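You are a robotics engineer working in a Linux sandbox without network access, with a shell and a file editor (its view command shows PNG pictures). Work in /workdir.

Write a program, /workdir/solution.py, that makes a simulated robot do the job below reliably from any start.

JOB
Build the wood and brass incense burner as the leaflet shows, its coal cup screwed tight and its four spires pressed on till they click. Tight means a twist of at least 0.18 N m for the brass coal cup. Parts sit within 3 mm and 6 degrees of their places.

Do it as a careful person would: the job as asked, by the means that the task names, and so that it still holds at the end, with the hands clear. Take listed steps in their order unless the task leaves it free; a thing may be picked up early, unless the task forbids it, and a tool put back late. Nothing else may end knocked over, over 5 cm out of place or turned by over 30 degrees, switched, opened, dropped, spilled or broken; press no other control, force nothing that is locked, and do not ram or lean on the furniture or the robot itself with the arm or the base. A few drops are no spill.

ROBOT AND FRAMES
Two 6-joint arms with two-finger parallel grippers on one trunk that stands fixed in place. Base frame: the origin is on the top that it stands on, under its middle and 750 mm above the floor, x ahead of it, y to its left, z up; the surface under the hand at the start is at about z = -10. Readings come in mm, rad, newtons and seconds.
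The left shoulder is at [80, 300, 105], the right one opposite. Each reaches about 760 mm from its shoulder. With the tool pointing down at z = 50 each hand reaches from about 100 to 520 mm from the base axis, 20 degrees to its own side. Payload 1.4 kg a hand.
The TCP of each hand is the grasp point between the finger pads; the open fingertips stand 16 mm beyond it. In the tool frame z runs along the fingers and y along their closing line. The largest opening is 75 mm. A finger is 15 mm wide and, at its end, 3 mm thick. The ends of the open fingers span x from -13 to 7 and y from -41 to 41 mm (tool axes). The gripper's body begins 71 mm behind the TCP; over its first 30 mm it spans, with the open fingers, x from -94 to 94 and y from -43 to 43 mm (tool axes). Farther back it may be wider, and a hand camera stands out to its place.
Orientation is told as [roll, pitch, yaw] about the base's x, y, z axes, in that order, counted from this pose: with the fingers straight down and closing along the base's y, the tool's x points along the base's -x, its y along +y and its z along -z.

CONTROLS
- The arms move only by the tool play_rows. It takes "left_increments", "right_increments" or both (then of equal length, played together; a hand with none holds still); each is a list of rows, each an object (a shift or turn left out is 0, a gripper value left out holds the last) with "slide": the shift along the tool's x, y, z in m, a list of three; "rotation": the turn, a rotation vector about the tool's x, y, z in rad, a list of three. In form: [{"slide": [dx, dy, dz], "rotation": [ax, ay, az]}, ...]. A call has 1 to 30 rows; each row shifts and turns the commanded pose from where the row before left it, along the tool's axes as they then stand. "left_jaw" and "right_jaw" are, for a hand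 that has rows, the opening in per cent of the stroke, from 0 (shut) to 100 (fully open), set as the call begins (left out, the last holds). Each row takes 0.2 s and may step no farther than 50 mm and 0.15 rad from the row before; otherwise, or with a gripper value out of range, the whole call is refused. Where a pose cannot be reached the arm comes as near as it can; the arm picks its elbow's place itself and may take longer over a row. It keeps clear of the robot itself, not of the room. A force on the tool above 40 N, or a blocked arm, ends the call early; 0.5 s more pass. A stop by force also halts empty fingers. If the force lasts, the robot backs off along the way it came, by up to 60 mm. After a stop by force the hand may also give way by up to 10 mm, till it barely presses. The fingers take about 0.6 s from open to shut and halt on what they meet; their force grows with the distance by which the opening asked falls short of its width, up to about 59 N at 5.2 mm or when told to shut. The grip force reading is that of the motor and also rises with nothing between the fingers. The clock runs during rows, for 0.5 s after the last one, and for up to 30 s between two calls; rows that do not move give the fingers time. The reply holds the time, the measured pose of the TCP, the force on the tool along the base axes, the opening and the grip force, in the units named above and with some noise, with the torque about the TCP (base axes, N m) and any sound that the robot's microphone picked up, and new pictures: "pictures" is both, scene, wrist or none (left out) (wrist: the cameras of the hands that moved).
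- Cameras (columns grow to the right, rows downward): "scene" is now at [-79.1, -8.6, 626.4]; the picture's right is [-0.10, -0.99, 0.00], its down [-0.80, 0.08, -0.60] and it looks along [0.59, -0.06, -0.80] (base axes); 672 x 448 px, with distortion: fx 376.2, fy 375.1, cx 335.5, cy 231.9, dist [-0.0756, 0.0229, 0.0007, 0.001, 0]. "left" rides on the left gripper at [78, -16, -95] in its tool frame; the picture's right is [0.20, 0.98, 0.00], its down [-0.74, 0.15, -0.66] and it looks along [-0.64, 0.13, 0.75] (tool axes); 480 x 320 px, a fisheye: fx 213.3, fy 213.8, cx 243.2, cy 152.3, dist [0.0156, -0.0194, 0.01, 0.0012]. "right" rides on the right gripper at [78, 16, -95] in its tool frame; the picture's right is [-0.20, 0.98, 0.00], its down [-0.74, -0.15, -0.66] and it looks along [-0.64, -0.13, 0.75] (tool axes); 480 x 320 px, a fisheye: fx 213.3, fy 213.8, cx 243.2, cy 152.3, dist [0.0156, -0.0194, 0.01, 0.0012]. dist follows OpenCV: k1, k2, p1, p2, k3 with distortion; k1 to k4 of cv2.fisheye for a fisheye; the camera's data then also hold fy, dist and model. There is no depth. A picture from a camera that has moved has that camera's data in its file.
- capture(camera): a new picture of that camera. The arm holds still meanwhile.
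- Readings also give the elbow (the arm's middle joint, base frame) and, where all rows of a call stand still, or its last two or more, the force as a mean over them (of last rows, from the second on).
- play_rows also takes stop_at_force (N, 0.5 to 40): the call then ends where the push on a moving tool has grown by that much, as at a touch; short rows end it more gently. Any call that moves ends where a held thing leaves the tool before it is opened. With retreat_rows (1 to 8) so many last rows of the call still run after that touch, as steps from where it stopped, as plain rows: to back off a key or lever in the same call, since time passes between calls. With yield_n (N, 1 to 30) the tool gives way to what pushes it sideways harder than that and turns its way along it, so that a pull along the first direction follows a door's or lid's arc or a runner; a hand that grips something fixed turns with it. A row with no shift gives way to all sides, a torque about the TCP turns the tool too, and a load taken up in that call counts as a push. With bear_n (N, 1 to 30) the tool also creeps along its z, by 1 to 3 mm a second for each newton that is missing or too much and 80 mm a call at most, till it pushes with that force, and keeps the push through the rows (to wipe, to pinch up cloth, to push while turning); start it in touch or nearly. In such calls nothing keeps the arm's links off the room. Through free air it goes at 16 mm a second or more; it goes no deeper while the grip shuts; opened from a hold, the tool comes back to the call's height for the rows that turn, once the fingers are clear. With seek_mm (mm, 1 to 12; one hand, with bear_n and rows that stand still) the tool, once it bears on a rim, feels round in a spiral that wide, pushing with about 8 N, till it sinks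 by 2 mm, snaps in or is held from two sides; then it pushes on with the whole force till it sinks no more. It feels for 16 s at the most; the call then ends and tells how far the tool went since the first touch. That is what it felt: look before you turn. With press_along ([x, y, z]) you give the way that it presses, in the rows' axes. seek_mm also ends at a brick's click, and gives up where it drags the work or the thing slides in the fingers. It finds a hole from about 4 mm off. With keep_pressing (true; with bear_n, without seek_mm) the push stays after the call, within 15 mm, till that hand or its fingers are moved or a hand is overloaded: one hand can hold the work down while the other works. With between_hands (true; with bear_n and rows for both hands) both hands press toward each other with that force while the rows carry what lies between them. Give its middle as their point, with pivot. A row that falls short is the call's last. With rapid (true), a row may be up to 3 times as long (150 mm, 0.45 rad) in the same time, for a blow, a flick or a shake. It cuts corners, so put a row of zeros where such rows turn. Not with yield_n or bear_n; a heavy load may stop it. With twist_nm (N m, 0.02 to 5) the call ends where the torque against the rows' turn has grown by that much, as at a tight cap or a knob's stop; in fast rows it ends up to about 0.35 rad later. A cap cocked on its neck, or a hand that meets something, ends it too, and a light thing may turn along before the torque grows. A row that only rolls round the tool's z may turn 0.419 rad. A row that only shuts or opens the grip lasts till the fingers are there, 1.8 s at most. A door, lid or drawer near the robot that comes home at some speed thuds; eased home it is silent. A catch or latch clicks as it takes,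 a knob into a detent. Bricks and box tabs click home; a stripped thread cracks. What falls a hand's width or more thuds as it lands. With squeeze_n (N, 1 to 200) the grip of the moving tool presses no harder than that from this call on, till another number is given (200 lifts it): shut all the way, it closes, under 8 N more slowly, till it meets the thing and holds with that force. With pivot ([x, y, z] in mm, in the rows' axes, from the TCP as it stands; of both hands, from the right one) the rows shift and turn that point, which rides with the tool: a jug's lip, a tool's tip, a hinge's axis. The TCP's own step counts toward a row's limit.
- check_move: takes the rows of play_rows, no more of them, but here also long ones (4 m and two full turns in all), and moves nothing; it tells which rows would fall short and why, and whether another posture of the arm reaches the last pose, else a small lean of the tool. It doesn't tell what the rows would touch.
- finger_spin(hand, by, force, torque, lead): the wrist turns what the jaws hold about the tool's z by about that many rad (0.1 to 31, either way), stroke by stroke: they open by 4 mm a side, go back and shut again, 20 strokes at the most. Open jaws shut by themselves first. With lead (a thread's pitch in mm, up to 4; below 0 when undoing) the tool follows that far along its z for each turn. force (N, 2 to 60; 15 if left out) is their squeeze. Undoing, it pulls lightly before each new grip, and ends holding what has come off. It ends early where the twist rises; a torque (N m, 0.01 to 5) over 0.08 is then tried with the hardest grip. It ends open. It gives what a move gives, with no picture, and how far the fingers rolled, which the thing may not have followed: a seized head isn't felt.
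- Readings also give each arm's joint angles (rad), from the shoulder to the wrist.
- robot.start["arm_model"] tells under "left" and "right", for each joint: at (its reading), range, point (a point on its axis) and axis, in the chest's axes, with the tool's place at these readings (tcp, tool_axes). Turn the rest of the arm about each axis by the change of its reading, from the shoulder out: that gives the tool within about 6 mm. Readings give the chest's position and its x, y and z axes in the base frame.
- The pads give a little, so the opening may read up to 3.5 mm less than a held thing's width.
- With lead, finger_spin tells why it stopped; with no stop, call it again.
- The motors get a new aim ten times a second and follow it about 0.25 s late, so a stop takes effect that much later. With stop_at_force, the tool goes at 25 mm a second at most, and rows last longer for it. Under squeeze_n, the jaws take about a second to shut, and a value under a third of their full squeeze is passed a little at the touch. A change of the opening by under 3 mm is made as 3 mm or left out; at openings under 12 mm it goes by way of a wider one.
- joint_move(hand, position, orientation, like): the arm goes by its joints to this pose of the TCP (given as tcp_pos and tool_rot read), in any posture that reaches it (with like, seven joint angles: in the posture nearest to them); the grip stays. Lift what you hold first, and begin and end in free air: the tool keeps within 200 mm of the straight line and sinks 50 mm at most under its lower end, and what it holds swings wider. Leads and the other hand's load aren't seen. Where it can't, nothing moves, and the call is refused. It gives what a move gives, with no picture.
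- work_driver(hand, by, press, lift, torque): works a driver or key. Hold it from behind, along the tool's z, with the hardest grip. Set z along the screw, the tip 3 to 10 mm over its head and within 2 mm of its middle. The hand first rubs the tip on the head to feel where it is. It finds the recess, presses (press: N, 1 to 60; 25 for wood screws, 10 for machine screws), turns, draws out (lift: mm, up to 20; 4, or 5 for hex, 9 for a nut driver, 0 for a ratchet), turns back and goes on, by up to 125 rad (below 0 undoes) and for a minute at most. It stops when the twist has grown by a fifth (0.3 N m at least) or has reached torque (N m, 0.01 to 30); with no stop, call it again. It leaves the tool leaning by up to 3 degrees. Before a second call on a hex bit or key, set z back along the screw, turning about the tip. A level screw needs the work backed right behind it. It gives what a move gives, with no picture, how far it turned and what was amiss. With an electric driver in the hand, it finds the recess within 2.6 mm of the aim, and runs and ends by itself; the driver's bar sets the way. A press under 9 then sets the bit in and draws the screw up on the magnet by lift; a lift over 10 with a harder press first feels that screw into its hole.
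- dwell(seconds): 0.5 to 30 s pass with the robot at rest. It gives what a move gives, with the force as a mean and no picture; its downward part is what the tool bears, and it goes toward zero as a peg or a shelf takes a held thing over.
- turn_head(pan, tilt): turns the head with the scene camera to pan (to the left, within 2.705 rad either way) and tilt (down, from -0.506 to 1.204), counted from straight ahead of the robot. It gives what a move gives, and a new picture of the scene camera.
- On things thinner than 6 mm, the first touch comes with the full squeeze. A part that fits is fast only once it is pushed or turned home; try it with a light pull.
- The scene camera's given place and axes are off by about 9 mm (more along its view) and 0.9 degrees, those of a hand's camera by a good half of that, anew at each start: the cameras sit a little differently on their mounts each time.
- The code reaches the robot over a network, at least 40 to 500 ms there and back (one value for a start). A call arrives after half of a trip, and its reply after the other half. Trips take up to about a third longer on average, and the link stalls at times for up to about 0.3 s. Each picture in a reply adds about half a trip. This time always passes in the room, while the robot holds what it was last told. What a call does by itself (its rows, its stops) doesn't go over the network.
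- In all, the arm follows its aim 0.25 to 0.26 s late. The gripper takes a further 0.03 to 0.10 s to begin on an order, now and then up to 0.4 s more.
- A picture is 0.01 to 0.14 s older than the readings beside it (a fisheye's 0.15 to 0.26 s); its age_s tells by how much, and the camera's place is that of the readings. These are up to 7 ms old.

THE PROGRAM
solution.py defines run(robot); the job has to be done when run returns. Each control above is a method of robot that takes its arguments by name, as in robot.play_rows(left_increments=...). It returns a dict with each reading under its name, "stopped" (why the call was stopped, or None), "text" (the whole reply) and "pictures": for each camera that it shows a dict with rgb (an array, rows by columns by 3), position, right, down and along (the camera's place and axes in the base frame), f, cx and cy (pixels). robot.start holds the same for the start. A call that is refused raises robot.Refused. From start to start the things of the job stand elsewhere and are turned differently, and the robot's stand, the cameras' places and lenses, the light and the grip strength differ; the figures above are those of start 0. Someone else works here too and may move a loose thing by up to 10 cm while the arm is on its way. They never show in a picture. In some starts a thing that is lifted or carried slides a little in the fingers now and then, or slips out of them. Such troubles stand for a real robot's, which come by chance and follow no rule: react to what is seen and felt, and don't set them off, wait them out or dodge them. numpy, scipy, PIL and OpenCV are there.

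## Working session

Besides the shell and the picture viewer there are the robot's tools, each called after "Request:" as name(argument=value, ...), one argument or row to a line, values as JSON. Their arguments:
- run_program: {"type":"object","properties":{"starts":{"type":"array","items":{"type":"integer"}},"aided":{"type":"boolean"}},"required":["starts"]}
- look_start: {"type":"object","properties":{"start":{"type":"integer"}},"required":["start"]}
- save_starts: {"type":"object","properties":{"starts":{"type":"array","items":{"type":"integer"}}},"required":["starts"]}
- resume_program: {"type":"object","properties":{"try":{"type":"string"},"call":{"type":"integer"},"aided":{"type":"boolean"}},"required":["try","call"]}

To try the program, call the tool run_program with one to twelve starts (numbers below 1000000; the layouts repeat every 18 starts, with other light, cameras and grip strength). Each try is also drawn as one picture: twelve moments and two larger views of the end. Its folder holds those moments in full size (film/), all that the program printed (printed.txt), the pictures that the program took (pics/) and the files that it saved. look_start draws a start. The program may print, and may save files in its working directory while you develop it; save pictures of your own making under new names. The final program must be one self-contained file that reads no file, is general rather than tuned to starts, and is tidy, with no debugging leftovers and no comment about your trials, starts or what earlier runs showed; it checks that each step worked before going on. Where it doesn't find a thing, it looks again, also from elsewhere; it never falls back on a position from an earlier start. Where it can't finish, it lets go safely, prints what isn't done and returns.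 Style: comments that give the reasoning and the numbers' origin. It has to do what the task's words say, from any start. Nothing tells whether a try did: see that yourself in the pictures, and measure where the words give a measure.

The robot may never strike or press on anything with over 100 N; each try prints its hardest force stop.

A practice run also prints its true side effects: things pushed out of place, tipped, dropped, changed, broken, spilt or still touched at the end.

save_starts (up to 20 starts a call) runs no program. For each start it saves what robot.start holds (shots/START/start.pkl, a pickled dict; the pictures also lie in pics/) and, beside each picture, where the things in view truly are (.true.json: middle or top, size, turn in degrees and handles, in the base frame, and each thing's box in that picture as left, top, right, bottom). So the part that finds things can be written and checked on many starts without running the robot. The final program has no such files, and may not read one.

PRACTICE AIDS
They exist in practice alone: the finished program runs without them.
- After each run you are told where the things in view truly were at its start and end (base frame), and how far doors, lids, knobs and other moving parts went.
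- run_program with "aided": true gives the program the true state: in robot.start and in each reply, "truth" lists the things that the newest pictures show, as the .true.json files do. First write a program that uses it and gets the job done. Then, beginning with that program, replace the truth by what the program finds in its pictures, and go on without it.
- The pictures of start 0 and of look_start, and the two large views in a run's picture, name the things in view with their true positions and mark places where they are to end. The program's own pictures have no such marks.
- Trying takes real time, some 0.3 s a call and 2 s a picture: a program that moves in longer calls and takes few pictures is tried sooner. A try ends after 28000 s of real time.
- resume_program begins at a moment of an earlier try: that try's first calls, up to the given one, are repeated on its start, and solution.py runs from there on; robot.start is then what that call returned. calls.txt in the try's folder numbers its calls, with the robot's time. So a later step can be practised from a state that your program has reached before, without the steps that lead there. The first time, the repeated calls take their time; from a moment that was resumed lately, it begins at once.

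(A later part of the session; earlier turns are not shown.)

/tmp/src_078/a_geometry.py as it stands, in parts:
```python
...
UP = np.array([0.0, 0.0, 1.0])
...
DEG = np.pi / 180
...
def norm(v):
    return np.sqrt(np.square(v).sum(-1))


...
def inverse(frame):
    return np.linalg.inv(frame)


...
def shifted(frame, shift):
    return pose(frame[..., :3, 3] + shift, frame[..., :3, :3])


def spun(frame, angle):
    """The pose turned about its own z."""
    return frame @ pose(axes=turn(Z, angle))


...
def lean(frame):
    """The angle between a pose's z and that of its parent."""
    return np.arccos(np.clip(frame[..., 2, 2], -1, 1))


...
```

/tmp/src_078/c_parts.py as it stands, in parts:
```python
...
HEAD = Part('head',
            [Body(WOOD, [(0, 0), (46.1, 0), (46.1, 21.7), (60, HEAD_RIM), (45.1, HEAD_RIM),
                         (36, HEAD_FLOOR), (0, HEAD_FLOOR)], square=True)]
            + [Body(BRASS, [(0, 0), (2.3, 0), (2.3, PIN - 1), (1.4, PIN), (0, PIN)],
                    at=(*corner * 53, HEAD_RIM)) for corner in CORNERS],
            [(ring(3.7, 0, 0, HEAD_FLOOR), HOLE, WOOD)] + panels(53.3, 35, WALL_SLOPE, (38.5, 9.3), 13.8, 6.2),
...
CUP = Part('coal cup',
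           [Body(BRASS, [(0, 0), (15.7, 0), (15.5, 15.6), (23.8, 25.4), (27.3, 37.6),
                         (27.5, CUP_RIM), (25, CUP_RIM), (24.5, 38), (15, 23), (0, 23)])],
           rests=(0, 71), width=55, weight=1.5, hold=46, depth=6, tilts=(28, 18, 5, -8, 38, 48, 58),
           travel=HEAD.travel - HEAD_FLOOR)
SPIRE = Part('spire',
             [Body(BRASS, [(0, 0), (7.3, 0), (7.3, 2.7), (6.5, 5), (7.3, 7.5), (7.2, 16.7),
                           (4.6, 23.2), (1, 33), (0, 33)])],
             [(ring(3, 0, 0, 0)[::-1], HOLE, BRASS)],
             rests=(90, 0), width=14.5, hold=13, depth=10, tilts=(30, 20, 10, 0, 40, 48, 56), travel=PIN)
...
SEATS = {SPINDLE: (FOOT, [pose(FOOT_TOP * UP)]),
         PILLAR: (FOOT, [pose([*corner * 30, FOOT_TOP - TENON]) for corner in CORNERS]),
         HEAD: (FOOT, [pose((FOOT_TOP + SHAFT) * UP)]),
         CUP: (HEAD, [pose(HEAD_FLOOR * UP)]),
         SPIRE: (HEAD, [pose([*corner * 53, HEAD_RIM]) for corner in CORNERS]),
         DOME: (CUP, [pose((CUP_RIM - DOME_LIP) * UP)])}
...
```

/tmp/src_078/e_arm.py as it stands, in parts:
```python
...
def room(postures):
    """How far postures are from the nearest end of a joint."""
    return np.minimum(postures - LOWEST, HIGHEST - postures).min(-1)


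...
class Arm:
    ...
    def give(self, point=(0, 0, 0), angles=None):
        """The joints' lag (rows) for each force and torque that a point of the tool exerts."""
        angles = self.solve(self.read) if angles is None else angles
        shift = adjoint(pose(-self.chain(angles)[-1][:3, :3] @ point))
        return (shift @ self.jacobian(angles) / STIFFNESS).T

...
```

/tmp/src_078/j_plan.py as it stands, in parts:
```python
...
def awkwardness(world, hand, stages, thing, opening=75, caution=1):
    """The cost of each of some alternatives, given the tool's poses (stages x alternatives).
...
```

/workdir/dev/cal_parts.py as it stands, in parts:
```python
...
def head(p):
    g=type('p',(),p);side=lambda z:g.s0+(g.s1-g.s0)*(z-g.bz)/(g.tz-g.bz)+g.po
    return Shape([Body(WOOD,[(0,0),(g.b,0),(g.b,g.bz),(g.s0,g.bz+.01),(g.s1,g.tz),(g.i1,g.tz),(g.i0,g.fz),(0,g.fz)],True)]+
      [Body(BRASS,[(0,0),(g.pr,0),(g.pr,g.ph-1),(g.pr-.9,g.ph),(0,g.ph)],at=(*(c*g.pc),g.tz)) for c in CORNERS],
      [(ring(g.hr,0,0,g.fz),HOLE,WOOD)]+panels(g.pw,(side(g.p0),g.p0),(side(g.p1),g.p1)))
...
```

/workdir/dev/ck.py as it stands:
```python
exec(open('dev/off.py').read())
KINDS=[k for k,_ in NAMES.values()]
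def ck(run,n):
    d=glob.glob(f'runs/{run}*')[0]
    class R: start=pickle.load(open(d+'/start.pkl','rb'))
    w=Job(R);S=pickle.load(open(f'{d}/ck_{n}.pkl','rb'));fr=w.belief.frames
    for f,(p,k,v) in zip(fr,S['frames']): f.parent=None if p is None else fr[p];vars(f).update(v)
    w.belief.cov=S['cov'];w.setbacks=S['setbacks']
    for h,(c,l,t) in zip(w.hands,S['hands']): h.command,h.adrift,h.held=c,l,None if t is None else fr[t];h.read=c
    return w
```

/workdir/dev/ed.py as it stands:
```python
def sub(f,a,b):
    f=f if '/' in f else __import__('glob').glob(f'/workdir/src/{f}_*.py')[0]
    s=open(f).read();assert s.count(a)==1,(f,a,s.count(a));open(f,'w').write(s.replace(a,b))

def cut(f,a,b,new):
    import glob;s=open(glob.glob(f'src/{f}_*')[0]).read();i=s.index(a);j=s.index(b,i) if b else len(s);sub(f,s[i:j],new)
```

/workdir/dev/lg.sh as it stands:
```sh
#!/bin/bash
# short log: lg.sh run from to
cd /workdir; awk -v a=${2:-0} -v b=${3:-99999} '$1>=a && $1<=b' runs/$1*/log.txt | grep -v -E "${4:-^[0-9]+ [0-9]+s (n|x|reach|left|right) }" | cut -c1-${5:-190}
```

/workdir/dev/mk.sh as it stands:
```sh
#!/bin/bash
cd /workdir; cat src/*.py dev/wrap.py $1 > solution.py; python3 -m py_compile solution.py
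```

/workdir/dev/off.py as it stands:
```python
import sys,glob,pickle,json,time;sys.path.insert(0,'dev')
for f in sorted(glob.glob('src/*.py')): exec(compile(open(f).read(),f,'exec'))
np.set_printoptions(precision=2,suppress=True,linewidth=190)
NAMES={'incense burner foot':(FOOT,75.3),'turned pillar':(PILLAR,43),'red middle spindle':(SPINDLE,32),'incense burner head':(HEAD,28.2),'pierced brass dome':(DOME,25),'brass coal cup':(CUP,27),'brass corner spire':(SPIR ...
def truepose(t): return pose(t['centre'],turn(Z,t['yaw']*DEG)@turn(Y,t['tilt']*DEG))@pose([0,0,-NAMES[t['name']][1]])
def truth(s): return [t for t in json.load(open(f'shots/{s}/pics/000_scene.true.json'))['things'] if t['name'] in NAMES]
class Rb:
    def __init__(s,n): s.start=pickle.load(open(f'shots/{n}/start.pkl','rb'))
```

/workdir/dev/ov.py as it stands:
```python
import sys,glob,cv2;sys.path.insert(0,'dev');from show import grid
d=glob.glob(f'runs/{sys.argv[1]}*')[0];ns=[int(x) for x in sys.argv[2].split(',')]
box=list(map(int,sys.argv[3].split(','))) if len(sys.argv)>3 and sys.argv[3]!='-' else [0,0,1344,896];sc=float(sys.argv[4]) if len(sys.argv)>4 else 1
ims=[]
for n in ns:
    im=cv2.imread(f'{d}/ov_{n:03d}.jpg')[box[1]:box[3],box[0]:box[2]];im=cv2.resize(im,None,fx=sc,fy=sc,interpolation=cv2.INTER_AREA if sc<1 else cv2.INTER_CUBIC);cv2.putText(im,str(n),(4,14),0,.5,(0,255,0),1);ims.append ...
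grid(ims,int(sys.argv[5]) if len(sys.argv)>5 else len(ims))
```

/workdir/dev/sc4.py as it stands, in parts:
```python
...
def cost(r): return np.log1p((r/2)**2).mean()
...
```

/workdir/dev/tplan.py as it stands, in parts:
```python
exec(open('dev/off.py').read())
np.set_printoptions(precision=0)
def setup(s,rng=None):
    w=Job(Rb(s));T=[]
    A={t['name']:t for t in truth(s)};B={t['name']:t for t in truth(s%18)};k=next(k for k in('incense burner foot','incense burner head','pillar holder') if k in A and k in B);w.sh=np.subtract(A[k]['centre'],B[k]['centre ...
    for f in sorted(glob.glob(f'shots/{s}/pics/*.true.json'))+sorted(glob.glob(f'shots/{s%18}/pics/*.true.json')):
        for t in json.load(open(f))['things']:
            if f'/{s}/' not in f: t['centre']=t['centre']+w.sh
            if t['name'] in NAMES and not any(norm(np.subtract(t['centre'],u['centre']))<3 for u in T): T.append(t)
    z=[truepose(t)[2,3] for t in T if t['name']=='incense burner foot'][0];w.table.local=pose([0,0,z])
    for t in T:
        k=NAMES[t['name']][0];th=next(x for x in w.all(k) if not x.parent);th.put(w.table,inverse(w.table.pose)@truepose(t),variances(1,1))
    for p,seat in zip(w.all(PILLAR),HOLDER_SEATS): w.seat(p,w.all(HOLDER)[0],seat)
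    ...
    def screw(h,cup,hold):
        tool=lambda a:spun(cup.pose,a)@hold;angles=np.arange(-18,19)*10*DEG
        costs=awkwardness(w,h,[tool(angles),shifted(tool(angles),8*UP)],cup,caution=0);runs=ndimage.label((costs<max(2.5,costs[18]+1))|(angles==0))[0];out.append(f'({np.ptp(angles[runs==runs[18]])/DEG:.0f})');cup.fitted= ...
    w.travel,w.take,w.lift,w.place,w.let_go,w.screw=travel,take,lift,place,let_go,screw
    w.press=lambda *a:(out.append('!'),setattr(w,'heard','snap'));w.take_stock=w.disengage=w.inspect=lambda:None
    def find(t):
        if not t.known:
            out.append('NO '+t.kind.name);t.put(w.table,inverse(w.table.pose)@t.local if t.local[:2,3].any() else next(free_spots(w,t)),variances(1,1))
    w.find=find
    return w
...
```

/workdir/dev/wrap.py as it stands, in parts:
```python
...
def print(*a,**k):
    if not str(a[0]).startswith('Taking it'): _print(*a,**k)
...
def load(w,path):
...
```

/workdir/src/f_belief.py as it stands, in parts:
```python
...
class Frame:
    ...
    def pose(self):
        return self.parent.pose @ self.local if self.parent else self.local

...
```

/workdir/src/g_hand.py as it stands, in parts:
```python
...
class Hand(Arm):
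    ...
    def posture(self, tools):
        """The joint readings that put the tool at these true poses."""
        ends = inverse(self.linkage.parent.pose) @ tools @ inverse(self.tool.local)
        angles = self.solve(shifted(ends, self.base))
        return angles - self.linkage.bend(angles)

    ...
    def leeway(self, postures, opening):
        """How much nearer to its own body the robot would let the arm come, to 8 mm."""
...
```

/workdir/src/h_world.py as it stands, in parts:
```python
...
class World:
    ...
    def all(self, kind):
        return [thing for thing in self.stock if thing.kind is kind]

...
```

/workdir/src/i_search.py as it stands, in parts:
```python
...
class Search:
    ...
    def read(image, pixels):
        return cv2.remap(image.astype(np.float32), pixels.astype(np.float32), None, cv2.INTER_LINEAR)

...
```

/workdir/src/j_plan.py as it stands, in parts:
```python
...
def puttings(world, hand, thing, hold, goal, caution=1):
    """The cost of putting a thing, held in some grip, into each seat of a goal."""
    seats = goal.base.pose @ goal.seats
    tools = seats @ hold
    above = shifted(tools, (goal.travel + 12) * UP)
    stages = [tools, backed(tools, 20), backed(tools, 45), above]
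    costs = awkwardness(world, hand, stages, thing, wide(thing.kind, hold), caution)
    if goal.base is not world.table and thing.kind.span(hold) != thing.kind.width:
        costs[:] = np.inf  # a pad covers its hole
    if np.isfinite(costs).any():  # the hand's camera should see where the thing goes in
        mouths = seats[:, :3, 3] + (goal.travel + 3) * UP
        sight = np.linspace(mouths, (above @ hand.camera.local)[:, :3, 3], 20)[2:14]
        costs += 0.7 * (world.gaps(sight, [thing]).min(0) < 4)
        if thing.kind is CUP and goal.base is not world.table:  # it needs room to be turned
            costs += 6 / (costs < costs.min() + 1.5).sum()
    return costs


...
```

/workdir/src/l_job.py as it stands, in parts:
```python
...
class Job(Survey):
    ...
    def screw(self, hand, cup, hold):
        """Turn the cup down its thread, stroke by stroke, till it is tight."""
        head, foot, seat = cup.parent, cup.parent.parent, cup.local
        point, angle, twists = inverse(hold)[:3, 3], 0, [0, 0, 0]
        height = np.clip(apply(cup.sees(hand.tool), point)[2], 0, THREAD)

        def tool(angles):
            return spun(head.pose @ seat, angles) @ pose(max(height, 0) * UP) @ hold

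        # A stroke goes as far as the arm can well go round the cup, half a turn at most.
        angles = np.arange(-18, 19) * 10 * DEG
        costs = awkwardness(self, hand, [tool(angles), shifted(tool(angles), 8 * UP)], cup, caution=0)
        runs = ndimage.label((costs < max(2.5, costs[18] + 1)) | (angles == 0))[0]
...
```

```bash
cd /workdir && cat src/c_parts.py | sed -n 1,135p | grep -v "^ *(\|^ *\[" | cut -c1-130; cat > dev/t4.py <<'EOF'
exec(open('dev/ck.py').read())
np.set_printoptions(precision=1,linewidth=220)
w=ck('080_start150',267);cup,=w.all(CUP);head,=w.all(HEAD);seat=head.pose@SEATS[CUP][1][0]
A=np.arange(0,360,10)*DEG
for h in w.hands:
  for hold,c in CUP.grips:
    T=spun(seat,A)@hold;cost=awkwardness(w,h,[T,shifted(T,8*UP)],cup,caution=0);ok=np.isfinite(cost)&(cost<4)
    Q=h.posture(T[ok]);pt=inverse(hold)[:3,3]
    if not ok.any(): continue
    C=np.array([q-26*h.give(pt,q)[:,Z] for q in Q])
    print(h.name,round(180-lean(hold)/DEG),round(c,1),'cost',cost[ok]);print('   lee',h.leeway(Q,53).round(),h.leeway(C,53).round(),'room',room(C).min().round(2))
EOF
python3 dev/t4.py
```

```text
# --------------------------------------------------------------------------------------
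# The parts. Their profiles were fitted to close pictures, to about 0.3 mm. A part's origin
# is the middle of its lower end, and its z points up when it is in its place.
# --------------------------------------------------------------------------------------

FOOT_TOP, ROD_TOP = 53.9, 150.6
TENON, SHAFT = 11.0, 64.0  # a pillar's ends, and its length between them (the spindle's too)
HEAD_FLOOR, HEAD_RIM, PIN = 22.0, 48.0, 8.5
CUP_RIM, DOME_LIP = 54.0, 6.2
THREAD, PITCH = 4.0, 1.0  # how far the cup is screwed down, and how far with each turn
WALL_SLOPE = np.arctan2(60 - 46.1, HEAD_RIM - HEAD_FLOOR)  # of the head's outer faces
SPINS = np.arange(0, 360, 15) * DEG


def mirrored(half, length):
    return half + [(r, length - z) for r, z in half[::-1]]


def grip(point, depth, tilt, axes=np.eye(3)):
    """The tool with a point at some depth between its pads, and its camera side tilted down."""
    return pose(point, axes @ turn(Y, -tilt * DEG) @ DOWN) @ pose([1, 0, -depth])


class Kind:
    """A kind of thing. The first of its bodies is the main one."""

    def __init__(self, name, bodies, marks=()):
        self.name, self.shape, self.body = name, Shape(bodies, marks), bodies[0]


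class Part(Kind):
    """A kind of round or square thing.

    rests: the leans, in degrees, in which it can lie on the table, the usual one first;
    width: between the pads when it is held; hold: the height on it that the pads take;
    depth: how far beyond the TCP that is; tilts: the tool's, in degrees, the best first;
    travel: how far it sinks from where it first meets its peg or hole to its seat;
    weight: in newtons."""

    def __init__(self, name, bodies, marks=(), rests=(0,), width=0, hold=0, depth=0, tilts=(),
                 travel=0, weight=0.3):
        super().__init__(name, bodies, marks)
        self.rests, self.width, self.hold, self.depth = rests, width, hold, depth
        self.travel, self.weight = travel, weight
        self.radius, self.height = self.body.start.max(0)
        self.reversal = pose(UP * self.height, DOWN)  # turns it end for end
        self.spins = SPINS[::6] if self.body.square else SPINS
        self.grips = [(grip(UP * hold, depth, tilt), abs(tilt - tilts[0]) / 40) for tilt in tilts]
        # A few points on its edges, about a centimetre apart, stand for it when it is carried.
        points = np.vstack([body.creases[:, 0] + body.at for body in bodies])
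        cells = points // min(self.radius, 15)
        self.skin = points[np.unique(cells, axis=0, return_index=True)[1]]

    def span(self, hold):
        """Its width between the pads in a grip, which is the tool's pose in its own frame."""
        return self.height if abs(hold[2, 1]) > 0.9 else self.width

    def resting(self, rest, headings):
        """Its poses on a level face, with its middle over that face's origin."""
        sine, cosine = np.sin(rest * DEG), np.cos(rest * DEG)
        place = [-sine * self.height / 2, 0, (self.body.start @ [sine, -cosine]).max()]
        return pose(axes=turn(Z, headings)) @ pose(place, turn(Y, rest * DEG))


FOOT = Part('foot',
             Body(BRASS, [(0, FOOT_TOP), (2.8, FOOT_TOP), (2.8, ROD_TOP - 1.5), (1.6, ROD_TOP),
            + panels(51.6, 26.1, -25.3 * DEG, (35, 9.2), 12.6, 6))
HOLDER = Part('pillar holder', [Body(BEECH, [(0, 0), (50, 0), (50, 20), (0, 20)], square=True)])
TIN = Part('tin of polish', [Body(BRASS, [(0, 0), (39.5, 0), (39.5, 28), (0, 28)])])
SPINDLE = Part('spindle',
               rests=(0, 90), width=26, hold=60, depth=5, tilts=(30, 20, 10, 0, -12, 40, 50, 60, 72),
               travel=ROD_TOP - FOOT_TOP)
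PILLAR = Part('pillar',
                                   SHAFT + 2 * TENON))],
              rests=(90,), width=18, hold=70, depth=5, tilts=(24, 32, 14, 2, -12, 42, 52, 62, 74),
              travel=TENON)
HEAD = Part('head',
            + [Body(BRASS, [(0, 0), (2.3, 0), (2.3, PIN - 1), (1.4, PIN), (0, PIN)],
                    at=(*corner * 53, HEAD_RIM)) for corner in CORNERS],
            width=13.5, weight=1.8, travel=ROD_TOP - FOOT_TOP - SHAFT)
CUP = Part('coal cup',
           rests=(0, 71), width=55, weight=1.5, hold=46, depth=6, tilts=(28, 18, 5, -8, 38, 48, 58),
           travel=HEAD.travel - HEAD_FLOOR)
SPIRE = Part('spire',
             rests=(90, 0), width=14.5, hold=13, depth=10, tilts=(30, 20, 10, 0, 40, 48, 56), travel=PIN)
DOME = Part('dome',
            rests=(0, 119), width=14, hold=41, depth=10, tilts=(35, 25, 12, 0, -12, 45, 55),
            travel=DOME_LIP)
# A camera that is level with a pillar's top can hardly tell whether it leans that way.
PILLAR.grips = [(hold, cost + (lean(hold) < 145 * DEG)) for hold, cost in PILLAR.grips]
# The head is wider than the hand opens, so it is taken by a wall. It would swing till the
# wall's outer face lay flat on a pad, so the tool leans by that slope from the outset.
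HEAD.grips = [(grip([0, -49.5, 39.5], 7, tilt, turn(X, WALL_SLOPE) @ turn(Z, side)),
               abs(tilt - 15) / 40) for tilt in (-10, 2, 15, 28, 40) for side in (0, np.pi)]

# In the leaflet's order: what each kind of part goes on, and its seats there.
SEATS = {SPINDLE: (FOOT, [pose(FOOT_TOP * UP)]),
         PILLAR: (FOOT, [pose([*corner * 30, FOOT_TOP - TENON]) for corner in CORNERS]),
         HEAD: (FOOT, [pose((FOOT_TOP + SHAFT) * UP)]),
         CUP: (HEAD, [pose(HEAD_FLOOR * UP)]),
         SPIRE: (HEAD, [pose([*corner * 53, HEAD_RIM]) for corner in CORNERS]),
         DOME: (CUP, [pose((CUP_RIM - DOME_LIP) * UP)])}
HOLDER_SEATS = [pose([*corner * 26, HOLDER.height - TENON]) for corner in CORNERS]

# The leaflet is an A3 card that leans back on a prop; its x runs to the reader's right.
LEAFLET_FACE = pose([0, -97, 0], turn(X, 63.2 * DEG))
LEAFLET = Kind('leaflet',
                               for x in (-210, 210)], False)],
# The middles of its printed pictures, the dark square "from above" first.
LEAFLET_PRINT = apply(LEAFLET_FACE, np.array(


left 38 0.2 cost [1.1 0.7 0.6 0.6 0.6 0.8]
   lee [44. 44. 44. 44. 44. 44.] [45. 41. 39. 37. 35. 32.] room 0.12
left 48 0.5 cost [0.6 0.4 0.4 0.4 0.4 0.4 0.4 0.3 0.2 0.5]
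   lee [44. 44. 44. 44. 44. 44. 44. 44. 44. 41.] [52. 49. 49. 47. 44. 37. 30. 28. 25. 15.] room 0.2
left 58 0.8 cost [0.8 0.4 0.4 0.4 0.4 0.4 0.4 0.4 0.3 0.3 0.4 0.7]
   lee [44. 44. 44. 44. 44. 44. 44. 44. 44. 38. 29. 22.] [52. 52. 50. 49. 47. 41. 34. 23.  9.  2. 11. -2.] room 0.27
right 28 0.0 cost [1.7 1.  0.7 0.6 0.5 0.4 0.3 0.2 0.3 0.6 1.3 2.7]
   lee [44. 44. 44. 44. 42. 34. 30. 32. 41. 44. 44. 44.] [35. 30. 28. 26. 22.  8.  3.  8. 21. 30. 34. 38.] room -0.03
right 18 0.2 cost [2.1 1.5 1.1 0.9 0.8 0.7 0.6 0.6 0.7 1.1 1.8 3. ]
   lee [44. 44. 44. 44. 44. 44. 42. 44. 44. 44. 44. 44.] [44. 44. 44. 44. 35. 24. 19. 22. 32. 44. 44. 44.] room -0.01
right 38 0.2 cost [2.2 1.  0.7 0.5 0.5 0.4 1.  0.5 0.3 0.6 1.4]
   lee [44. 44. 44. 38. 24. 11.  7. 11. 22. 37. 44.] [ 30.  23.  17.  11.   7.  -8. -15.  -7.   8.  21.  27.] room -0.03
right 48 0.5 cost [1.4 0.8 0.6 1.8 2.6 0.8 2.6]
   lee [44. 40. 21.  5.  4. 19. 38.] [ 19.   8.  -9. -13. -14.   3.  24.] room -0.01
right 58 0.8 cost [1.1 1.2 3.1]
   lee [31.  8.  5.] [  1. -34.  -5.] room 0.02
```

```bash
cd /workdir && cat > /tmp/e.py <<'EOF'
exec(open('dev/ed.py').read())
sub('j','''        if thing.kind is CUP and goal.base is not world.table:  # it needs room to be turned
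            costs += 6 / (costs < costs.min() + 1.5).sum()
''','''        if thing.kind in (CUP, SPIRE) and goal.base is not world.table:
            # Pressing sets the command some 25 mm nearer to the shoulder than the hand is.
            cramped = hand.leeway(hand.posture(tools), thing.kind.width) < 25
            if thing.kind is CUP:  # it needs that room all along a stroke, and a long stroke
                stroke = costs < costs.min() + 1.5
                costs, cramped = costs + 6 / stroke.sum(), cramped[stroke].any()
            costs += 2 * cramped
''')
sub('l','''        point, angle, twists = inverse(hold)[:3, 3], 0, [0, 0, 0]
''','''        point, angle = inverse(hold)[:3, 3], 0
        twists = [0, 0, 200]  # it begins warily, for an earlier attempt may have left it nearly tight
''')
EOF
python3 /tmp/e.py; python3 dev/tplan.py 6 1014 1006 | sed 's/\[0. 0. 0.\] legs//; s/spir/s/g; s/pill/p/g'; dev/lg.sh 080_start133 204 262 | cut -c1-140 | head -48
```

```text
6  1.9 t 1.8 gaps [17. 30. -1.] 18s [ 202. -214.] spinL0.8 pR0.5 pR1.9 pL0.4 pL0.3 headR5.3 cupR2.4 (100) sL1.8 sL3.3 ! sL1.9 sL3.9 ! sL2.8 ! sR5.3T sL1.8 sR3.3 ! domeR0.6 
204 375s   pic74 r: foot+75(0.0,0.2) spind+73(0.0,-0.2) pilla3+90(0.0,-0.1) pilla0+90(0.0,0.0)
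204 375s ADVANCE pillar
204 375s plan pilla1 right 0.26 None 0.52
207 383s   pic75 r: holde+97(0.1,-0.2) pilla1+90(0.0,0.1) pilla2+45(0.0,-0.0)
209 385s   pic76 r: holde+94(0.2,-0.3) pilla2+44(0.0,0.1) pilla1+91(0.0,0.1)
211 387s   pic77 r: holde+94(0.8,-0.2) pilla2+51(0.1,0.1) pilla1+87(0.1,0.1)
213 391s grasp right pilla1 tilt 23.96 push [ 0. 0.2 -0.9] tz -7 30 F [ 0.3 1.6 -1. ] w 16.6
215 393s   pic78 r: pilla1+85(0.3,0.4)
215 393s place right pilla1 
216 401s TRUE pill(255,-421,168 y-127 t0)
217 403s TRUE pill(269,-441,105 y-127 t1)
219 404s   pic79 r: foot+85(0.8,0.6) pilla1+82(0.5,0.9) pilla0+94(0.3,-0.2) pilla3+62(0.2,-0.3)
220 404s   pic80 s: foot+86(0.1,-0.1) spind+82(0.1,0.0) pilla3+92(0.2,0.2)
222 406s   pic81 r: foot+88(0.4,0.2) pilla1+77(0.0,0.0) pilla0+91(0.1,-0.0) pilla3-35
224 408s lower off [ 0. 0.3 14.1] [-0.1 -0.1 0.1] push [ 0.2 0.1 -0.8] tz 30 -20 F [-0.2 0.2 -0.7] w 16.6 sd [0.9 0.9 0.7 0.6 0.5 3.9]
227 412s lowered None off [ 0.1 0.6 11.1] [ 0.4 -0.1 0. ] push [ 0.5 -0.2 -3.9] tz -25 20 F [-0.9 -0. -3.1] w 16.6
228 412s   pic82 r: foot+89(0.4,0.3) pilla1+71(0.2,-0.2) pilla0+90(0.2,-0.1) pilla3+71(0.1,-0.1)
231 416s lower off [ 0.4 -0.3 15.5] [ 0.1 -0. -0.1] push [-0.2 -0.1 0.4] tz 1 -20 F [-1.2 0.3 -1.6] w 16.6 sd [0.9 0.9 0.6 0.7 0.5 3.9]
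235 421s lowered None off [-0.1 0. 11.1] [ 0. -0.3 -0.1] push [ 0.6 0. -3.8] tz 35 -30 F [-0.6 0.1 -3.8] w 16.6
236 421s   pic83 r: foot+88(0.3,0.1) pilla1+73(0.1,0.0) pilla0+92(0.1,-0.0) pilla3+69(0.1,-0.1)
239 424s lower off [ 0.1 0.3 16. ] [ 0. -0.3 0.1] push [ 0. 0. -0.6] tz -9 -20 F [-0.1 -0.5 0.4] w 16.6 sd [0.9 0.9 0.5 0.6 0.4 3.9]
243 429s lowered None off [ 0.2 0. 11. ] [-0.1 -0.5 0.2] push [ 0.7 0. -4.1] tz -54 20 F [ 1.6 0.5 -2.5] w 16.6
244 429s   pic84 r: foot+87(0.8,0.4) pilla1+69(0.1,0.1) pilla0+91(0.1,0.0) pilla3+72(0.0,-0.0)
248 434s lower off [-0.1 -0.2 15. ] [ 0.1 -0. -0. ] push [-0. 0. -0.3] tz -12 -20 F [-0.1 -0.6 0.6] w 16.6 sd [1. 1. 0.6 0.6 0.5 3.9]
251 438s lowered None off [-0.4 -0.1 11.3] [-0.2 0.2 -0.2] push [ 0.8 0. -3. ] tz 6 -10 F [-0.9 0.6 -4.9] w 16.6
252 438s   pic85 r: foot+88(0.4,0.3) pilla1+80(0.1,-0.0) pilla0+91(0.1,0.0) pilla3+80(0.1,-0.0)
260 445s lower off [-0.5 0.1 14.7] [-0.1 -0.1 0. ] push [ 0.1 -0. 0.2] tz 13 50 F [-0.1 0.1 -0.6] w 16.6 sd [1. 0.9 0.6 0.5 0.4 3.9]Traceback (most recent call last):
  File "/workdir/dev/tplan.py", line 49, in <module>
    with contextlib.redirect_stdout(b): w.build()
                                        ~~~~~~~^^
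  File "src/l_job.py", line 419, in build
    self.advance(self.left()[0].kind)
    ~~~~~~~~~~~~^^^^^^^^^^^^^^^^^^^^^
  File "src/l_job.py", line 320, in advance
    self.shove(thing)
    ~~~~~~~~~~^^^^^^^
  File "src/l_job.py", line 45, in shove
    if thing not in self.look(hand, self.around(thing.middle, 110)):
                    ~~~~~~~~~^^^^^^^^^^^^^^^^^^^^^^^^^^^^^^^^^^^^^^
  File "src/h_world.py", line 149, in look
    return [thing for thing, seen in self.see_all(*self.picture(hand), things).items() if seen]
                                                   ~~~~~~~~~~~~^^^^^^
  File "src/h_world.py", line 50, in picture
    view = View(self.robot.capture(camera=name)['pictures'][name])
                ^^^^^^^^^^^^^^^^^^
AttributeError: 'Rb' object has no attribute 'capture'
```

```bash
cd /workdir && sed -i "s/^    w.find=find/    w.find=find;w.shove=lambda t:out.append(f'SHOVE{t.middle}{way_to_shove(w,t).cost:.1f}')/" dev/tplan.py && python3 dev/tplan.py 1014 | cut -c1-420; grep -h -o '"name": "brass corner spire", "centre": [^]]*]' shots/1014/pics/*.true.json; python3 - <<'EOF'
import json,glob
for f in sorted(glob.glob('/workdir/shots/1014/pics/*.true.json')):
    print([(t['centre'],t['yaw']) for t in json.load(open(f))['things'] if 'spire' in t['name']])
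EOF
python3 dev/ov.py 080_start133 82,85 - 0.8 2
```

```text
1014 [  6. 100.   7.] legs 1.8 t 1.4 gaps [24. 29. -5.] 28s [ 208. -114.] spinL0.2 pillL0.6 pillR0.1 pillR0.2 pillL0.2 headR0.8 cupR1.3 (120) spirL1.4 spirR3.2 ! spirR1.9 spirR3.0 ! spirR2.2 spirR3.1 ! NO spire SHOVE[ 58. 180.   7.]-0.8 NO spire SHOVE[ 58. 180.   7.]-0.5 NO spire SHOVE[ 58. 180.   7.]-0.3 NO spire SHOVE[ 58. 180.   7.]0.0 NO spire SHOVE[ 58. 180.   7.]-0.2 NO spire SHOVE[ 58. 180.   7.]-0.6 NO spire 
"name": "brass corner spire", "centre": [400.0, 108.0, 7.0]
"name": "brass corner spire", "centre": [357.0, -189.0, 7.0]
"name": "brass corner spire", "centre": [371.0, -93.0, 7.0]
"name": "brass corner spire", "centre": [58.0, 180.0, 7.0]
"name": "brass corner spire", "centre": [400.0, 108.0, 7.0]
"name": "brass corner spire", "centre": [357.0, -189.0, 7.0]
"name": "brass corner spire", "centre": [371.0, -93.0, 7.0]
"name": "brass corner spire", "centre": [58.0, 180.0, 7.0]
"name": "brass corner spire", "centre": [400.0, 108.0, 7.0]
"name": "brass corner spire", "centre": [357.0, -189.0, 7.0]
"name": "brass corner spire", "centre": [371.0, -93.0, 7.0]
"name": "brass corner spire", "centre": [58.0, 180.0, 7.0]
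[([400.0, 108.0, 7.0], -96.0), ([357.0, -189.0, 7.0], 31.0), ([371.0, -93.0, 7.0], 103.0), ([58.0, 180.0, 7.0], -15.0)]
[([400.0, 108.0, 7.0], -96.0), ([357.0, -189.0, 7.0], 31.0), ([371.0, -93.0, 7.0], 103.0), ([58.0, 180.0, 7.0], -15.0)]
[([400.0, 108.0, 7.0], -96.0), ([357.0, -189.0, 7.0], 31.0), ([371.0, -93.0, 7.0], 103.0), ([58.0, 180.0, 7.0], -15.0)]
```

View /workdir/v/a.png

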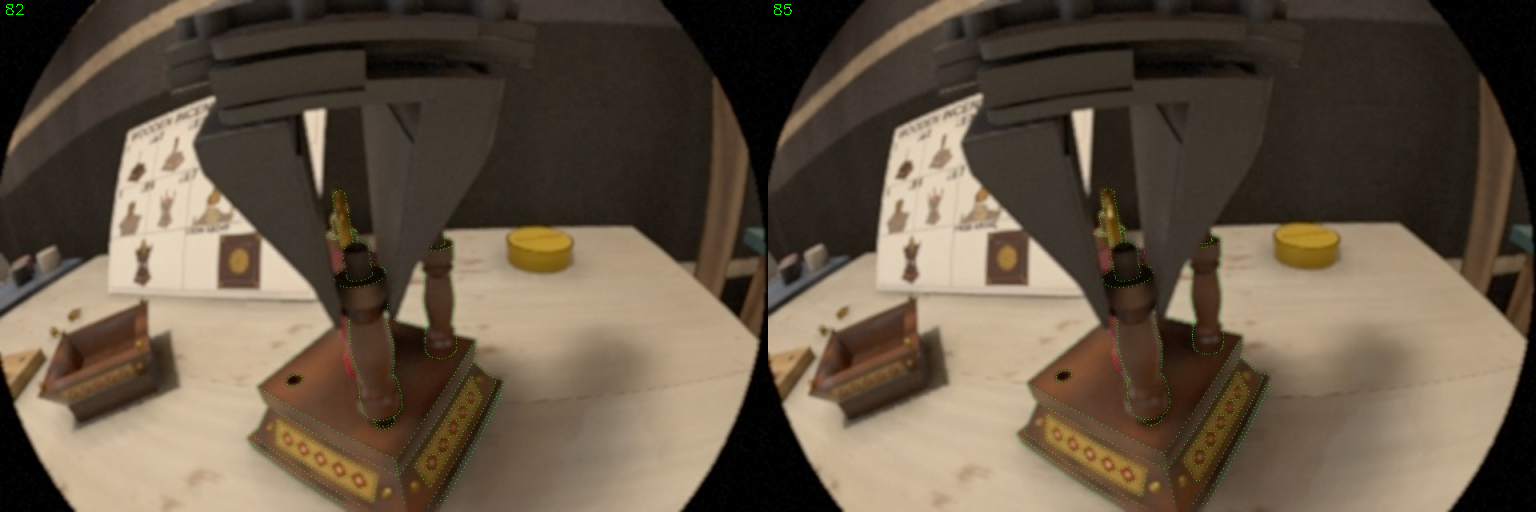

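```bash
cd /workdir && python3 - <<'EOF' > /tmp/shifted.txt
exec(open('dev/off.py').read())
for s in range(1000,1060):
    A={t['name']:t for t in truth(s)};B={t['name']:t for t in truth(s%18)};k=next(k for k in('incense burner foot','incense burner head','pillar holder') if k in A and k in B);sh=np.subtract(A[k]['centre'],B[k]['centre'])
    if norm(sh[:2])>5: print(s,s%18,sh[:2])
EOF
cat /tmp/shifted.txt | tr '\n' ';'; L=$(cut -d' ' -f1 /tmp/shifted.txt); echo $L | xargs -n 4 -P 2 python3 dev/tplan.py 2>&1 | sed 's/legs.*s \[/[/; s/spir/s/g; s/pill/p/g' | cut -c1-230
```

```text
1000 10 [  15. -199.];1010 2 [-1. 50.];1013 5 [ 51. -49.];1014 6 [  6. 100.];1015 7 [-100.  -49.];1016 8 [  43. -152.];1028 2 [-1. 50.];1033 7 [-100.  -49.];1046 2 [-1. 50.];1049 5 [ 51. -49.];1051 7 [-100.  -49.];1000 [  15. -199.   -4.] [417.  29.] spinL0.1 pL0.4 pL0.2 pL0.3 pL0.2 headL0.2 cupR1.8 (100) sL1.2 sL3.1 ! sL2.1 sL3.5 ! sL4.0 sL3.0 ! sL8.9T sL1.9 sR3.1 ! domeR0.3 
1015 [-100.  -49.    2.] [ 309. -425.] spinR0.1 pR0.2 pR0.1 pR0.3 pR0.2 headR0.4 cupL4.4T cupR1.2 (130) sL1.1 sR3.2 ! sL1.7 sR3.2 ! sL5.9 sR3.1 ! sR7.4T sR1.8 sR3.2 ! domeR0.3 
1016 [  43. -152.    9.] [ 432. -159.] spinR0.2 pR1.0 pR0.1 pR0.1 pR0.6 headR0.2 cupR6.1T cupR1.2 (120) sL1.2 sR3.1 ! sL1.2 sL2.9 ! sL1.3 sR2.4 ! sL2.9 sR3.4 ! domeR0.1 
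1010 [-1. 50.  3.] [ 428. -143.] spinL0.6 pR0.2 pR0.5 pL0.6 pR0.2 headR0.2 cupR1.2 (120) sL1.3 sR2.3 ! sL1.4 sR3.1 ! sR1.5 sR3.0 ! sL10.4T sL1.9 sR3.3 ! domeR0.1 
1013 [ 51. -49.  -6.] [309. -65.] spinL0.2 pR0.2 pL0.1 pR0.1 pR0.1 headR0.3 cupL1.7 (130) sR2.6 ! sL3.1 sR3.1 ! sL3.2 sL2.6 ! sL4.7T sL1.3 sL3.1 ! domeR0.1 
1028 [-1. 50.  1.] [ 428. -143.] spinL0.6 pR0.2 pR0.5 pL0.5 pR0.2 headR0.2 cupR1.2 (120) sL1.3 sR2.3 ! sL1.4 sR3.1 ! sR1.5 sR3.0 ! sL10.3T sL1.9 sR3.2 ! domeR0.1 
1033 [-100.  -49.   -5.] [ 309. -425.] spinR0.1 pR0.2 pR0.1 pR0.2 pR0.2 headR0.3 cupR5.4 (130) sL1.3 sR3.1 ! sL1.7 sR3.2 ! sL7.4Te sR1.8 sR3.1 ! sR7.7T sR2.1 sR3.1 ! domeR0.4 
1014 [  6. 100.   7.] [ 208. -114.] spinL0.2 pL0.6 pR0.1 pR0.2 pL0.2 headR0.8 cupR1.3 (120) sL1.4 sR3.2 ! sR1.9 sR3.0 ! sR2.2 sR3.1 ! NO se SHOVE[ 58. 180.   7.]-0.8 NO se SHOVE[ 58. 180.   7.]-0.5 NO se SHOVE[ 58. 180.   7.]-0.3 
1046 [-1. 50.  3.] [ 428. -143.] spinL0.6 pR0.2 pR0.5 pL0.6 pR0.2 headR0.2 cupR1.2 (120) sL1.3 sR2.3 ! sL1.4 sR3.1 ! sR1.5 sR3.0 ! sL10.3T sL1.9 sR3.3 ! domeR0.1 
1049 [ 51. -49.  -9.] [309. -65.] spinL0.2 pR0.2 pL0.1 pR0.1 pR0.1 headR0.3 cupL1.7 (130) sR2.6 ! sL3.4 sL3.0 ! sL3.4 sL2.5 ! sL4.7T sL1.3 sL3.1 ! domeR0.1 
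1051 [-100.  -49.   -3.] [ 309. -425.] spinR0.1 pR0.2 pR0.1 pR0.2 pR0.2 headR0.3 cupR5.4 (130) sL1.3 sR3.1 ! sL1.7 sR3.2 ! sL7.4Te sR1.8 sR3.2 ! sR7.7T sR2.1 sR3.1 ! domeR0.3 
```

```bash
cd /workdir && dev/mk.sh
```

```text
(no output)
```

Request:
run_program(
  starts=[1014,1016,1033,1015,1010,168],
  aided=true,
)

```text
start 1014: the program ran to its end; ended at 1301 s after 814 calls; force stops 0; side effects: none; picture: runs/081_start1014/film.png
truly, at the start (base frame, mm): incense burner foot middle [208.0, -114.0, 75.0], turned 9.0 degrees; turned pillar middle [291.0, 74.0, 51.0], turned -126.0 degrees; turned pillar middle [261.0, 32.0, 51.0], turned -126.0 degrees; turned pillar middle [249.0, 105.0, 51.0], turned -126.0 degrees; turned pillar middle [219.0, 63.0, 51.0], turned -126.0 degrees; red middle spindle middle [250.0, 277.0, 31.0], turned 57.0 degrees; incense burner head middle [225.0, -347.0, 27.0], turned 48.0 degrees; pierced brass dome middle [394.0, -269.0, 24.0], turned 91.0 degrees; brass coal cup middle [384.0, -499.0, 26.0], turned -150.0 degrees; brass corner spire middle [400.0, 108.0, 7.0], turned -96.0 degrees; brass corner spire middle [357.0, -189.0, 7.0], turned 31.0 degrees; brass corner spire middle [371.0, -93.0, 7.0], turned 103.0 degrees; brass corner spire middle [58.0, 180.0, 7.0], turned -15.0 degrees; pillar holder middle [255.0, 69.0, 9.0], turned -126.0 degrees; leaflet middle [660.0, 12.0, 132.0], turned -100.0 degrees; tin of brass polish middle [645.0, -577.0, 13.0], turned -81.0 degrees
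truly, at the end (base frame, mm): incense burner foot middle [207.0, -113.0, 75.0], turned 6.0 degrees; turned pillar middle [240.0, -140.0, 85.0], turned -115.0 degrees; turned pillar middle [180.0, -145.0, 85.0], turned 171.0 degrees; turned pillar middle [234.0, -80.0, 85.0], turned -160.0 degrees; turned pillar middle [175.0, -86.0, 85.0], turned -130.0 degrees; red middle spindle middle [207.0, -113.0, 85.0], turned -47.0 degrees; incense burner head middle [207.0, -113.0, 145.0], turned -175.0 degrees; pierced brass dome middle [207.0, -113.0, 211.0], turned 141.0 degrees; brass coal cup middle [207.0, -113.0, 166.0], turned -139.0 degrees; brass corner spire middle [159.0, -170.0, 182.0], turned 80.0 degrees; brass corner spire middle [150.0, -65.0, 182.0], turned -114.0 degrees; brass corner spire middle [255.0, -56.0, 182.0], turned -124.0 degrees; brass corner spire middle [264.0, -161.0, 182.0], turned 46.0 degrees
BUILT

start 1016: the program ran to its end; ended at 1345 s after 826 calls; force stops 0; side effects: none; picture: runs/081_start1016/film.png
truly, at the start (base frame, mm): incense burner foot middle [432.0, -159.0, 75.0], turned -6.0 degrees; turned pillar middle [237.0, -7.0, 52.0], turned -90.0 degrees; turned pillar middle [237.0, -59.0, 52.0], turned -90.0 degrees; turned pillar middle [185.0, -7.0, 52.0], turned -90.0 degrees; turned pillar middle [185.0, -59.0, 52.0], turned -90.0 degrees; red middle spindle middle [277.0, -251.0, 32.0], turned -93.0 degrees; incense burner head middle [306.0, -515.0, 28.0], turned -102.0 degrees; pierced brass dome middle [432.0, -298.0, 25.0], turned 141.0 degrees; brass coal cup middle [184.0, -357.0, 27.0], turned 91.0 degrees; brass corner spire middle [310.0, 211.0, 7.0], turned -80.0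 degrees; brass corner spire middle [308.0, -33.0, 7.0], turned -35.0 degrees; brass corner spire middle [251.0, 101.0, 7.0], turned -78.0 degrees; brass corner spire middle [299.0, 273.0, 7.0], turned 18.0 degrees; leaflet middle [653.0, -120.0, 132.0], turned -94.0 degrees; pillar holder middle [211.0, -33.0, 10.0], turned -90.0 degrees; tin of brass polish middle [672.0, -587.0, 14.0], turned -81.0 degrees
truly, at the end (base frame, mm): incense burner foot middle [432.0, -154.0, 75.0], turned -7.0 degrees; turned pillar middle [458.0, -188.0, 85.0], turned -173.0 degrees; turned pillar middle [398.0, -181.0, 85.0], turned -83.0 degrees; turned pillar middle [466.0, -129.0, 85.0], turned -143.0 degrees; turned pillar middle [407.0, -121.0, 85.0], turned -173.0 degrees; red middle spindle middle [432.0, -155.0, 85.0], turned -54.0 degrees; incense burner head middle [432.0, -155.0, 145.0], turned -8.0 degrees; pierced brass dome middle [431.0, -155.0, 211.0], turned 163.0 degrees; brass coal cup middle [432.0, -154.0, 166.0], turned 67.0 degrees; brass corner spire middle [388.0, -95.0, 182.0], turned 126.0 degrees; brass corner spire middle [492.0, -110.0, 182.0], turned 94.0 degrees; brass corner spire middle [373.0, -199.0, 182.0], turned 142.0 degrees; brass corner spire middle [477.0, -214.0, 182.0], turned 113.0 degrees
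BUILT

start 1033: the program ran to its end; ended at 1416 s after 920 calls; force stops 0; side effects: none; picture: runs/081_start1033/film.png
truly, at the start (base frame, mm): incense burner foot middle [309.0, -425.0, 66.0], turned -23.0 degrees; turned pillar middle [241.0, 85.0, 42.0], turned -63.0 degrees; turned pillar middle [264.0, 38.0, 42.0], turned -63.0 degrees; turned pillar middle [195.0, 61.0, 42.0], turned -63.0 degrees; turned pillar middle [218.0, 15.0, 42.0], turned -63.0 degrees; red middle spindle middle [154.0, -85.0, 22.0], turned -151.0 degrees; incense burner head middle [304.0, -158.0, 18.0], turned 137.0 degrees; pierced brass dome middle [48.0, -482.0, 15.0], turned -51.0 degrees; brass coal cup middle [135.0, -183.0, 17.0], turned 142.0 degrees; brass corner spire middle [400.0, 98.0, -2.0], turned 31.0 degrees; brass corner spire middle [60.0, -108.0, -2.0], turned -82.0 degrees; brass corner spire middle [345.0, 90.0, -2.0], turned 77.0 degrees; brass corner spire middle [71.0, 46.0, -2.0], turned -79.0 degrees; leaflet middle [569.0, -118.0, 123.0], turned -92.0 degrees; pillar holder middle [229.0, 50.0, 0.0], turned -63.0 degrees; tin of brass polish middle [563.0, -580.0, 4.0], turned -78.0 degrees
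truly, at the end (base frame, mm): incense burner foot middle [357.0, -385.0, 66.0], turned -24.0 degrees; turned pillar middle [371.0, -425.0, 76.0], turned 140.0 degrees; turned pillar middle [396.0, -370.0, 76.0], turned -114.0 degrees; turned pillar middle [317.0, -400.0, 76.0], turned -129.0 degrees; turned pillar middle [341.0, -346.0, 76.0], turned 171.0 degrees; red middle spindle middle [357.0, -385.0, 76.0], turned 134.0 degrees; incense burner head middle [356.0, -385.0, 136.0], turned 156.0 degrees; pierced brass dome middle [356.0, -385.0, 202.0], turned 74.0 degrees; brass coal cup middle [357.0, -385.0, 157.0], turned 104.0 degrees; brass corner spire middle [383.0, -455.0, 173.0], turned 116.0 degrees; brass corner spire middle [426.0, -359.0, 173.0], turned 99.0 degrees; brass corner spire middle [330.0, -316.0, 173.0], turned 110.0 degrees; brass corner spire middle [287.0, -411.0, 173.0], turned 169.0 degrees
BUILT

start 1015: the program ran to its end; ended at 1902 s after 1015 calls; force stops 0; side effects: none; picture: runs/081_start1015/film.png
truly, at the start (base frame, mm): incense burner foot middle [309.0, -425.0, 73.0], turned -23.0 degrees; turned pillar middle [241.0, 85.0, 49.0], turned -63.0 degrees; turned pillar middle [264.0, 38.0, 49.0], turned -63.0 degrees; turned pillar middle [195.0, 61.0, 49.0], turned -63.0 degrees; turned pillar middle [218.0, 15.0, 49.0], turned -63.0 degrees; red middle spindle middle [154.0, -85.0, 29.0], turned -151.0 degrees; incense burner head middle [304.0, -158.0, 25.0], turned 137.0 degrees; pierced brass dome middle [48.0, -482.0, 22.0], turned -51.0 degrees; brass coal cup middle [135.0, -183.0, 24.0], turned 142.0 degrees; brass corner spire middle [400.0, 98.0, 5.0], turned 31.0 degrees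; brass corner spire middle [60.0, -108.0, 5.0], turned -82.0 degrees; brass corner spire middle [345.0, 90.0, 5.0], turned 77.0 degrees; brass corner spire middle [71.0, 46.0, 5.0], turned -79.0 degrees; leaflet middle [569.0, -118.0, 130.0], turned -92.0 degrees; pillar holder middle [229.0, 50.0, 7.0], turned -63.0 degrees; tin of brass polish middle [563.0, -580.0, 11.0], turned -78.0 degrees
truly, at the end (base frame, mm): incense burner foot middle [308.0, -424.0, 73.0], turned -24.0 degrees; turned pillar middle [348.0, -409.0, 83.0], turned -115.0 degrees; turned pillar middle [268.0, -439.0, 83.0], turned -144.0 degrees; turned pillar middle [293.0, -384.0, 83.0], turned 170.0 degrees; red middle spindle middle [308.0, -424.0, 83.0], turned 132.0 degrees; incense burner head middle [308.0, -424.0, 143.0], turned 65.0 degrees; pierced brass dome middle [308.0, -424.0, 209.0], turned 44.0 degrees; brass coal cup middle [308.0, -424.0, 164.0], turned 60.0 degrees; brass corner spire middle [334.0, -494.0, 180.0], turned 86.0 degrees; brass corner spire middle [378.0, -398.0, 180.0], turned 136.0 degrees; brass corner spire middle [283.0, -354.0, 180.0], turned 113.0 degrees; brass corner spire middle [238.0, -449.0, 180.0], turned 138.0 degrees
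BUILT

start 1010: the program ran to its end; ended at 1355 s after 789 calls; force stops 0; side effects: none; picture: runs/081_start1010/film.png
truly, at the start (base frame, mm): incense burner foot middle [428.0, -143.0, 68.0], turned 141.0 degrees; turned pillar middle [362.0, 153.0, 45.0], turned -120.0 degrees; turned pillar middle [336.0, 108.0, 45.0], turned -120.0 degrees; turned pillar middle [317.0, 179.0, 45.0], turned -120.0 degrees; turned pillar middle [291.0, 134.0, 45.0], turned -120.0 degrees; red middle spindle middle [429.0, 222.0, 25.0], turned 26.0 degrees; incense burner head middle [223.0, -119.0, 21.0], turned -140.0 degrees; pierced brass dome middle [355.0, -340.0, 18.0], turned 133.0 degrees; brass coal cup middle [496.0, -365.0, 20.0], turned 179.0 degrees; brass corner spire middle [116.0, 221.0, 1.0], turned -45.0 degrees; brass corner spire middle [182.0, 229.0, 1.0], turned -96.0 degrees; brass corner spire middle [309.0, 40.0, 1.0], turned 145.0 degrees; brass corner spire middle [207.0, 99.0, 1.0], turned 38.0 degrees; pillar holder middle [327.0, 144.0, 3.0], turned -120.0 degrees; leaflet middle [599.0, 186.0, 126.0], turned -90.0 degrees; tin of brass polish middle [705.0, -492.0, 7.0], turned -77.0 degrees
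truly, at the end (base frame, mm): incense burner foot middle [430.0, -143.0, 68.0], turned 140.0 degrees; turned pillar middle [387.0, -146.0, 79.0], turned -176.0 degrees; turned pillar middle [472.0, -140.0, 79.0], turned 169.0 degrees; turned pillar middle [426.0, -101.0, 79.0], turned -100.0 degrees; turned pillar middle [433.0, -185.0, 79.0], turned -100.0 degrees; red middle spindle middle [430.0, -144.0, 79.0], turned -13.0 degrees; incense burner head middle [430.0, -143.0, 139.0], turned 139.0 degrees; pierced brass dome middle [430.0, -142.0, 205.0], turned 102.0 degrees; brass coal cup middle [430.0, -143.0, 160.0], turned 110.0 degrees; brass corner spire middle [504.0, -138.0, 175.0], turned 16.0 degrees; brass corner spire middle [425.0, -69.0, 175.0], turned 176.0 degrees; brass corner spire middle [435.0, -217.0, 175.0], turned -160.0 degrees; brass corner spire middle [356.0, -148.0, 175.0], turned 127.0 degrees
BUILT

start 168: the program ran to its end; ended at 654 s after 427 calls; force stops 0; side effects: none; picture: runs/081_start168/film.png
truly, at the start (base frame, mm): incense burner foot middle [202.0, -214.0, 70.0], turned 9.0 degrees; turned pillar middle [285.0, -26.0, 46.0], turned -126.0 degrees; turned pillar middle [255.0, -68.0, 46.0], turned -126.0 degrees; turned pillar middle [243.0, 5.0, 46.0], turned -126.0 degrees; turned pillar middle [213.0, -37.0, 46.0], turned -126.0 degrees; red middle spindle middle [244.0, 178.0, 26.0], turned 57.0 degrees; incense burner head middle [219.0, -447.0, 22.0], turned 48.0 degrees; pierced brass dome middle [388.0, -369.0, 19.0], turned 91.0 degrees; brass coal cup middle [378.0, -598.0, 21.0], turned -150.0 degrees; brass corner spire middle [395.0, 8.0, 2.0], turned -96.0 degrees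; brass corner spire middle [351.0, -289.0, 2.0], turned 31.0 degrees; brass corner spire middle [365.0, -193.0, 2.0], turned 103.0 degrees; brass corner spire middle [52.0, 80.0, 2.0], turned -15.0 degrees; pillar holder middle [249.0, -31.0, 4.0], turned -126.0 degrees; leaflet middle [654.0, -87.0, 127.0], turned -100.0 degrees; black cake of wool middle [665.0, 624.0, 24.0], turned -93.0 degrees
truly, at the end (base frame, mm): incense burner foot middle [210.0, -213.0, 70.0], turned 7.0 degrees; turned pillar middle [140.0, -248.0, 3.0], turned 9.0 degrees; turned pillar middle [185.0, -247.0, 80.0], turned -171.0 degrees; turned pillar middle [236.0, -179.0, 80.0], turned -92.0 degrees; turned pillar middle [243.0, -239.0, 80.0], turned -174.0 degrees; red middle spindle middle [210.0, -213.0, 80.0], turned 54.0 degrees; incense burner head middle [219.0, -447.0, 22.0], turned 47.0 degrees; pierced brass dome middle [388.0, -369.0, 19.0], turned 91.0 degrees; brass coal cup middle [378.0, -598.0, 21.0], turned -150.0 degrees; brass corner spire middle [395.0, 8.0, 2.0], turned -96.0 degrees; brass corner spire middle [351.0, -287.0, 2.0], turned 121.0 degrees; brass corner spire middle [365.0, -193.0, 2.0], turned 103.0 degrees; brass corner spire middle [52.0, 80.0, 2.0], turned -15.0 degrees
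FAILURE too many moves have failed
```

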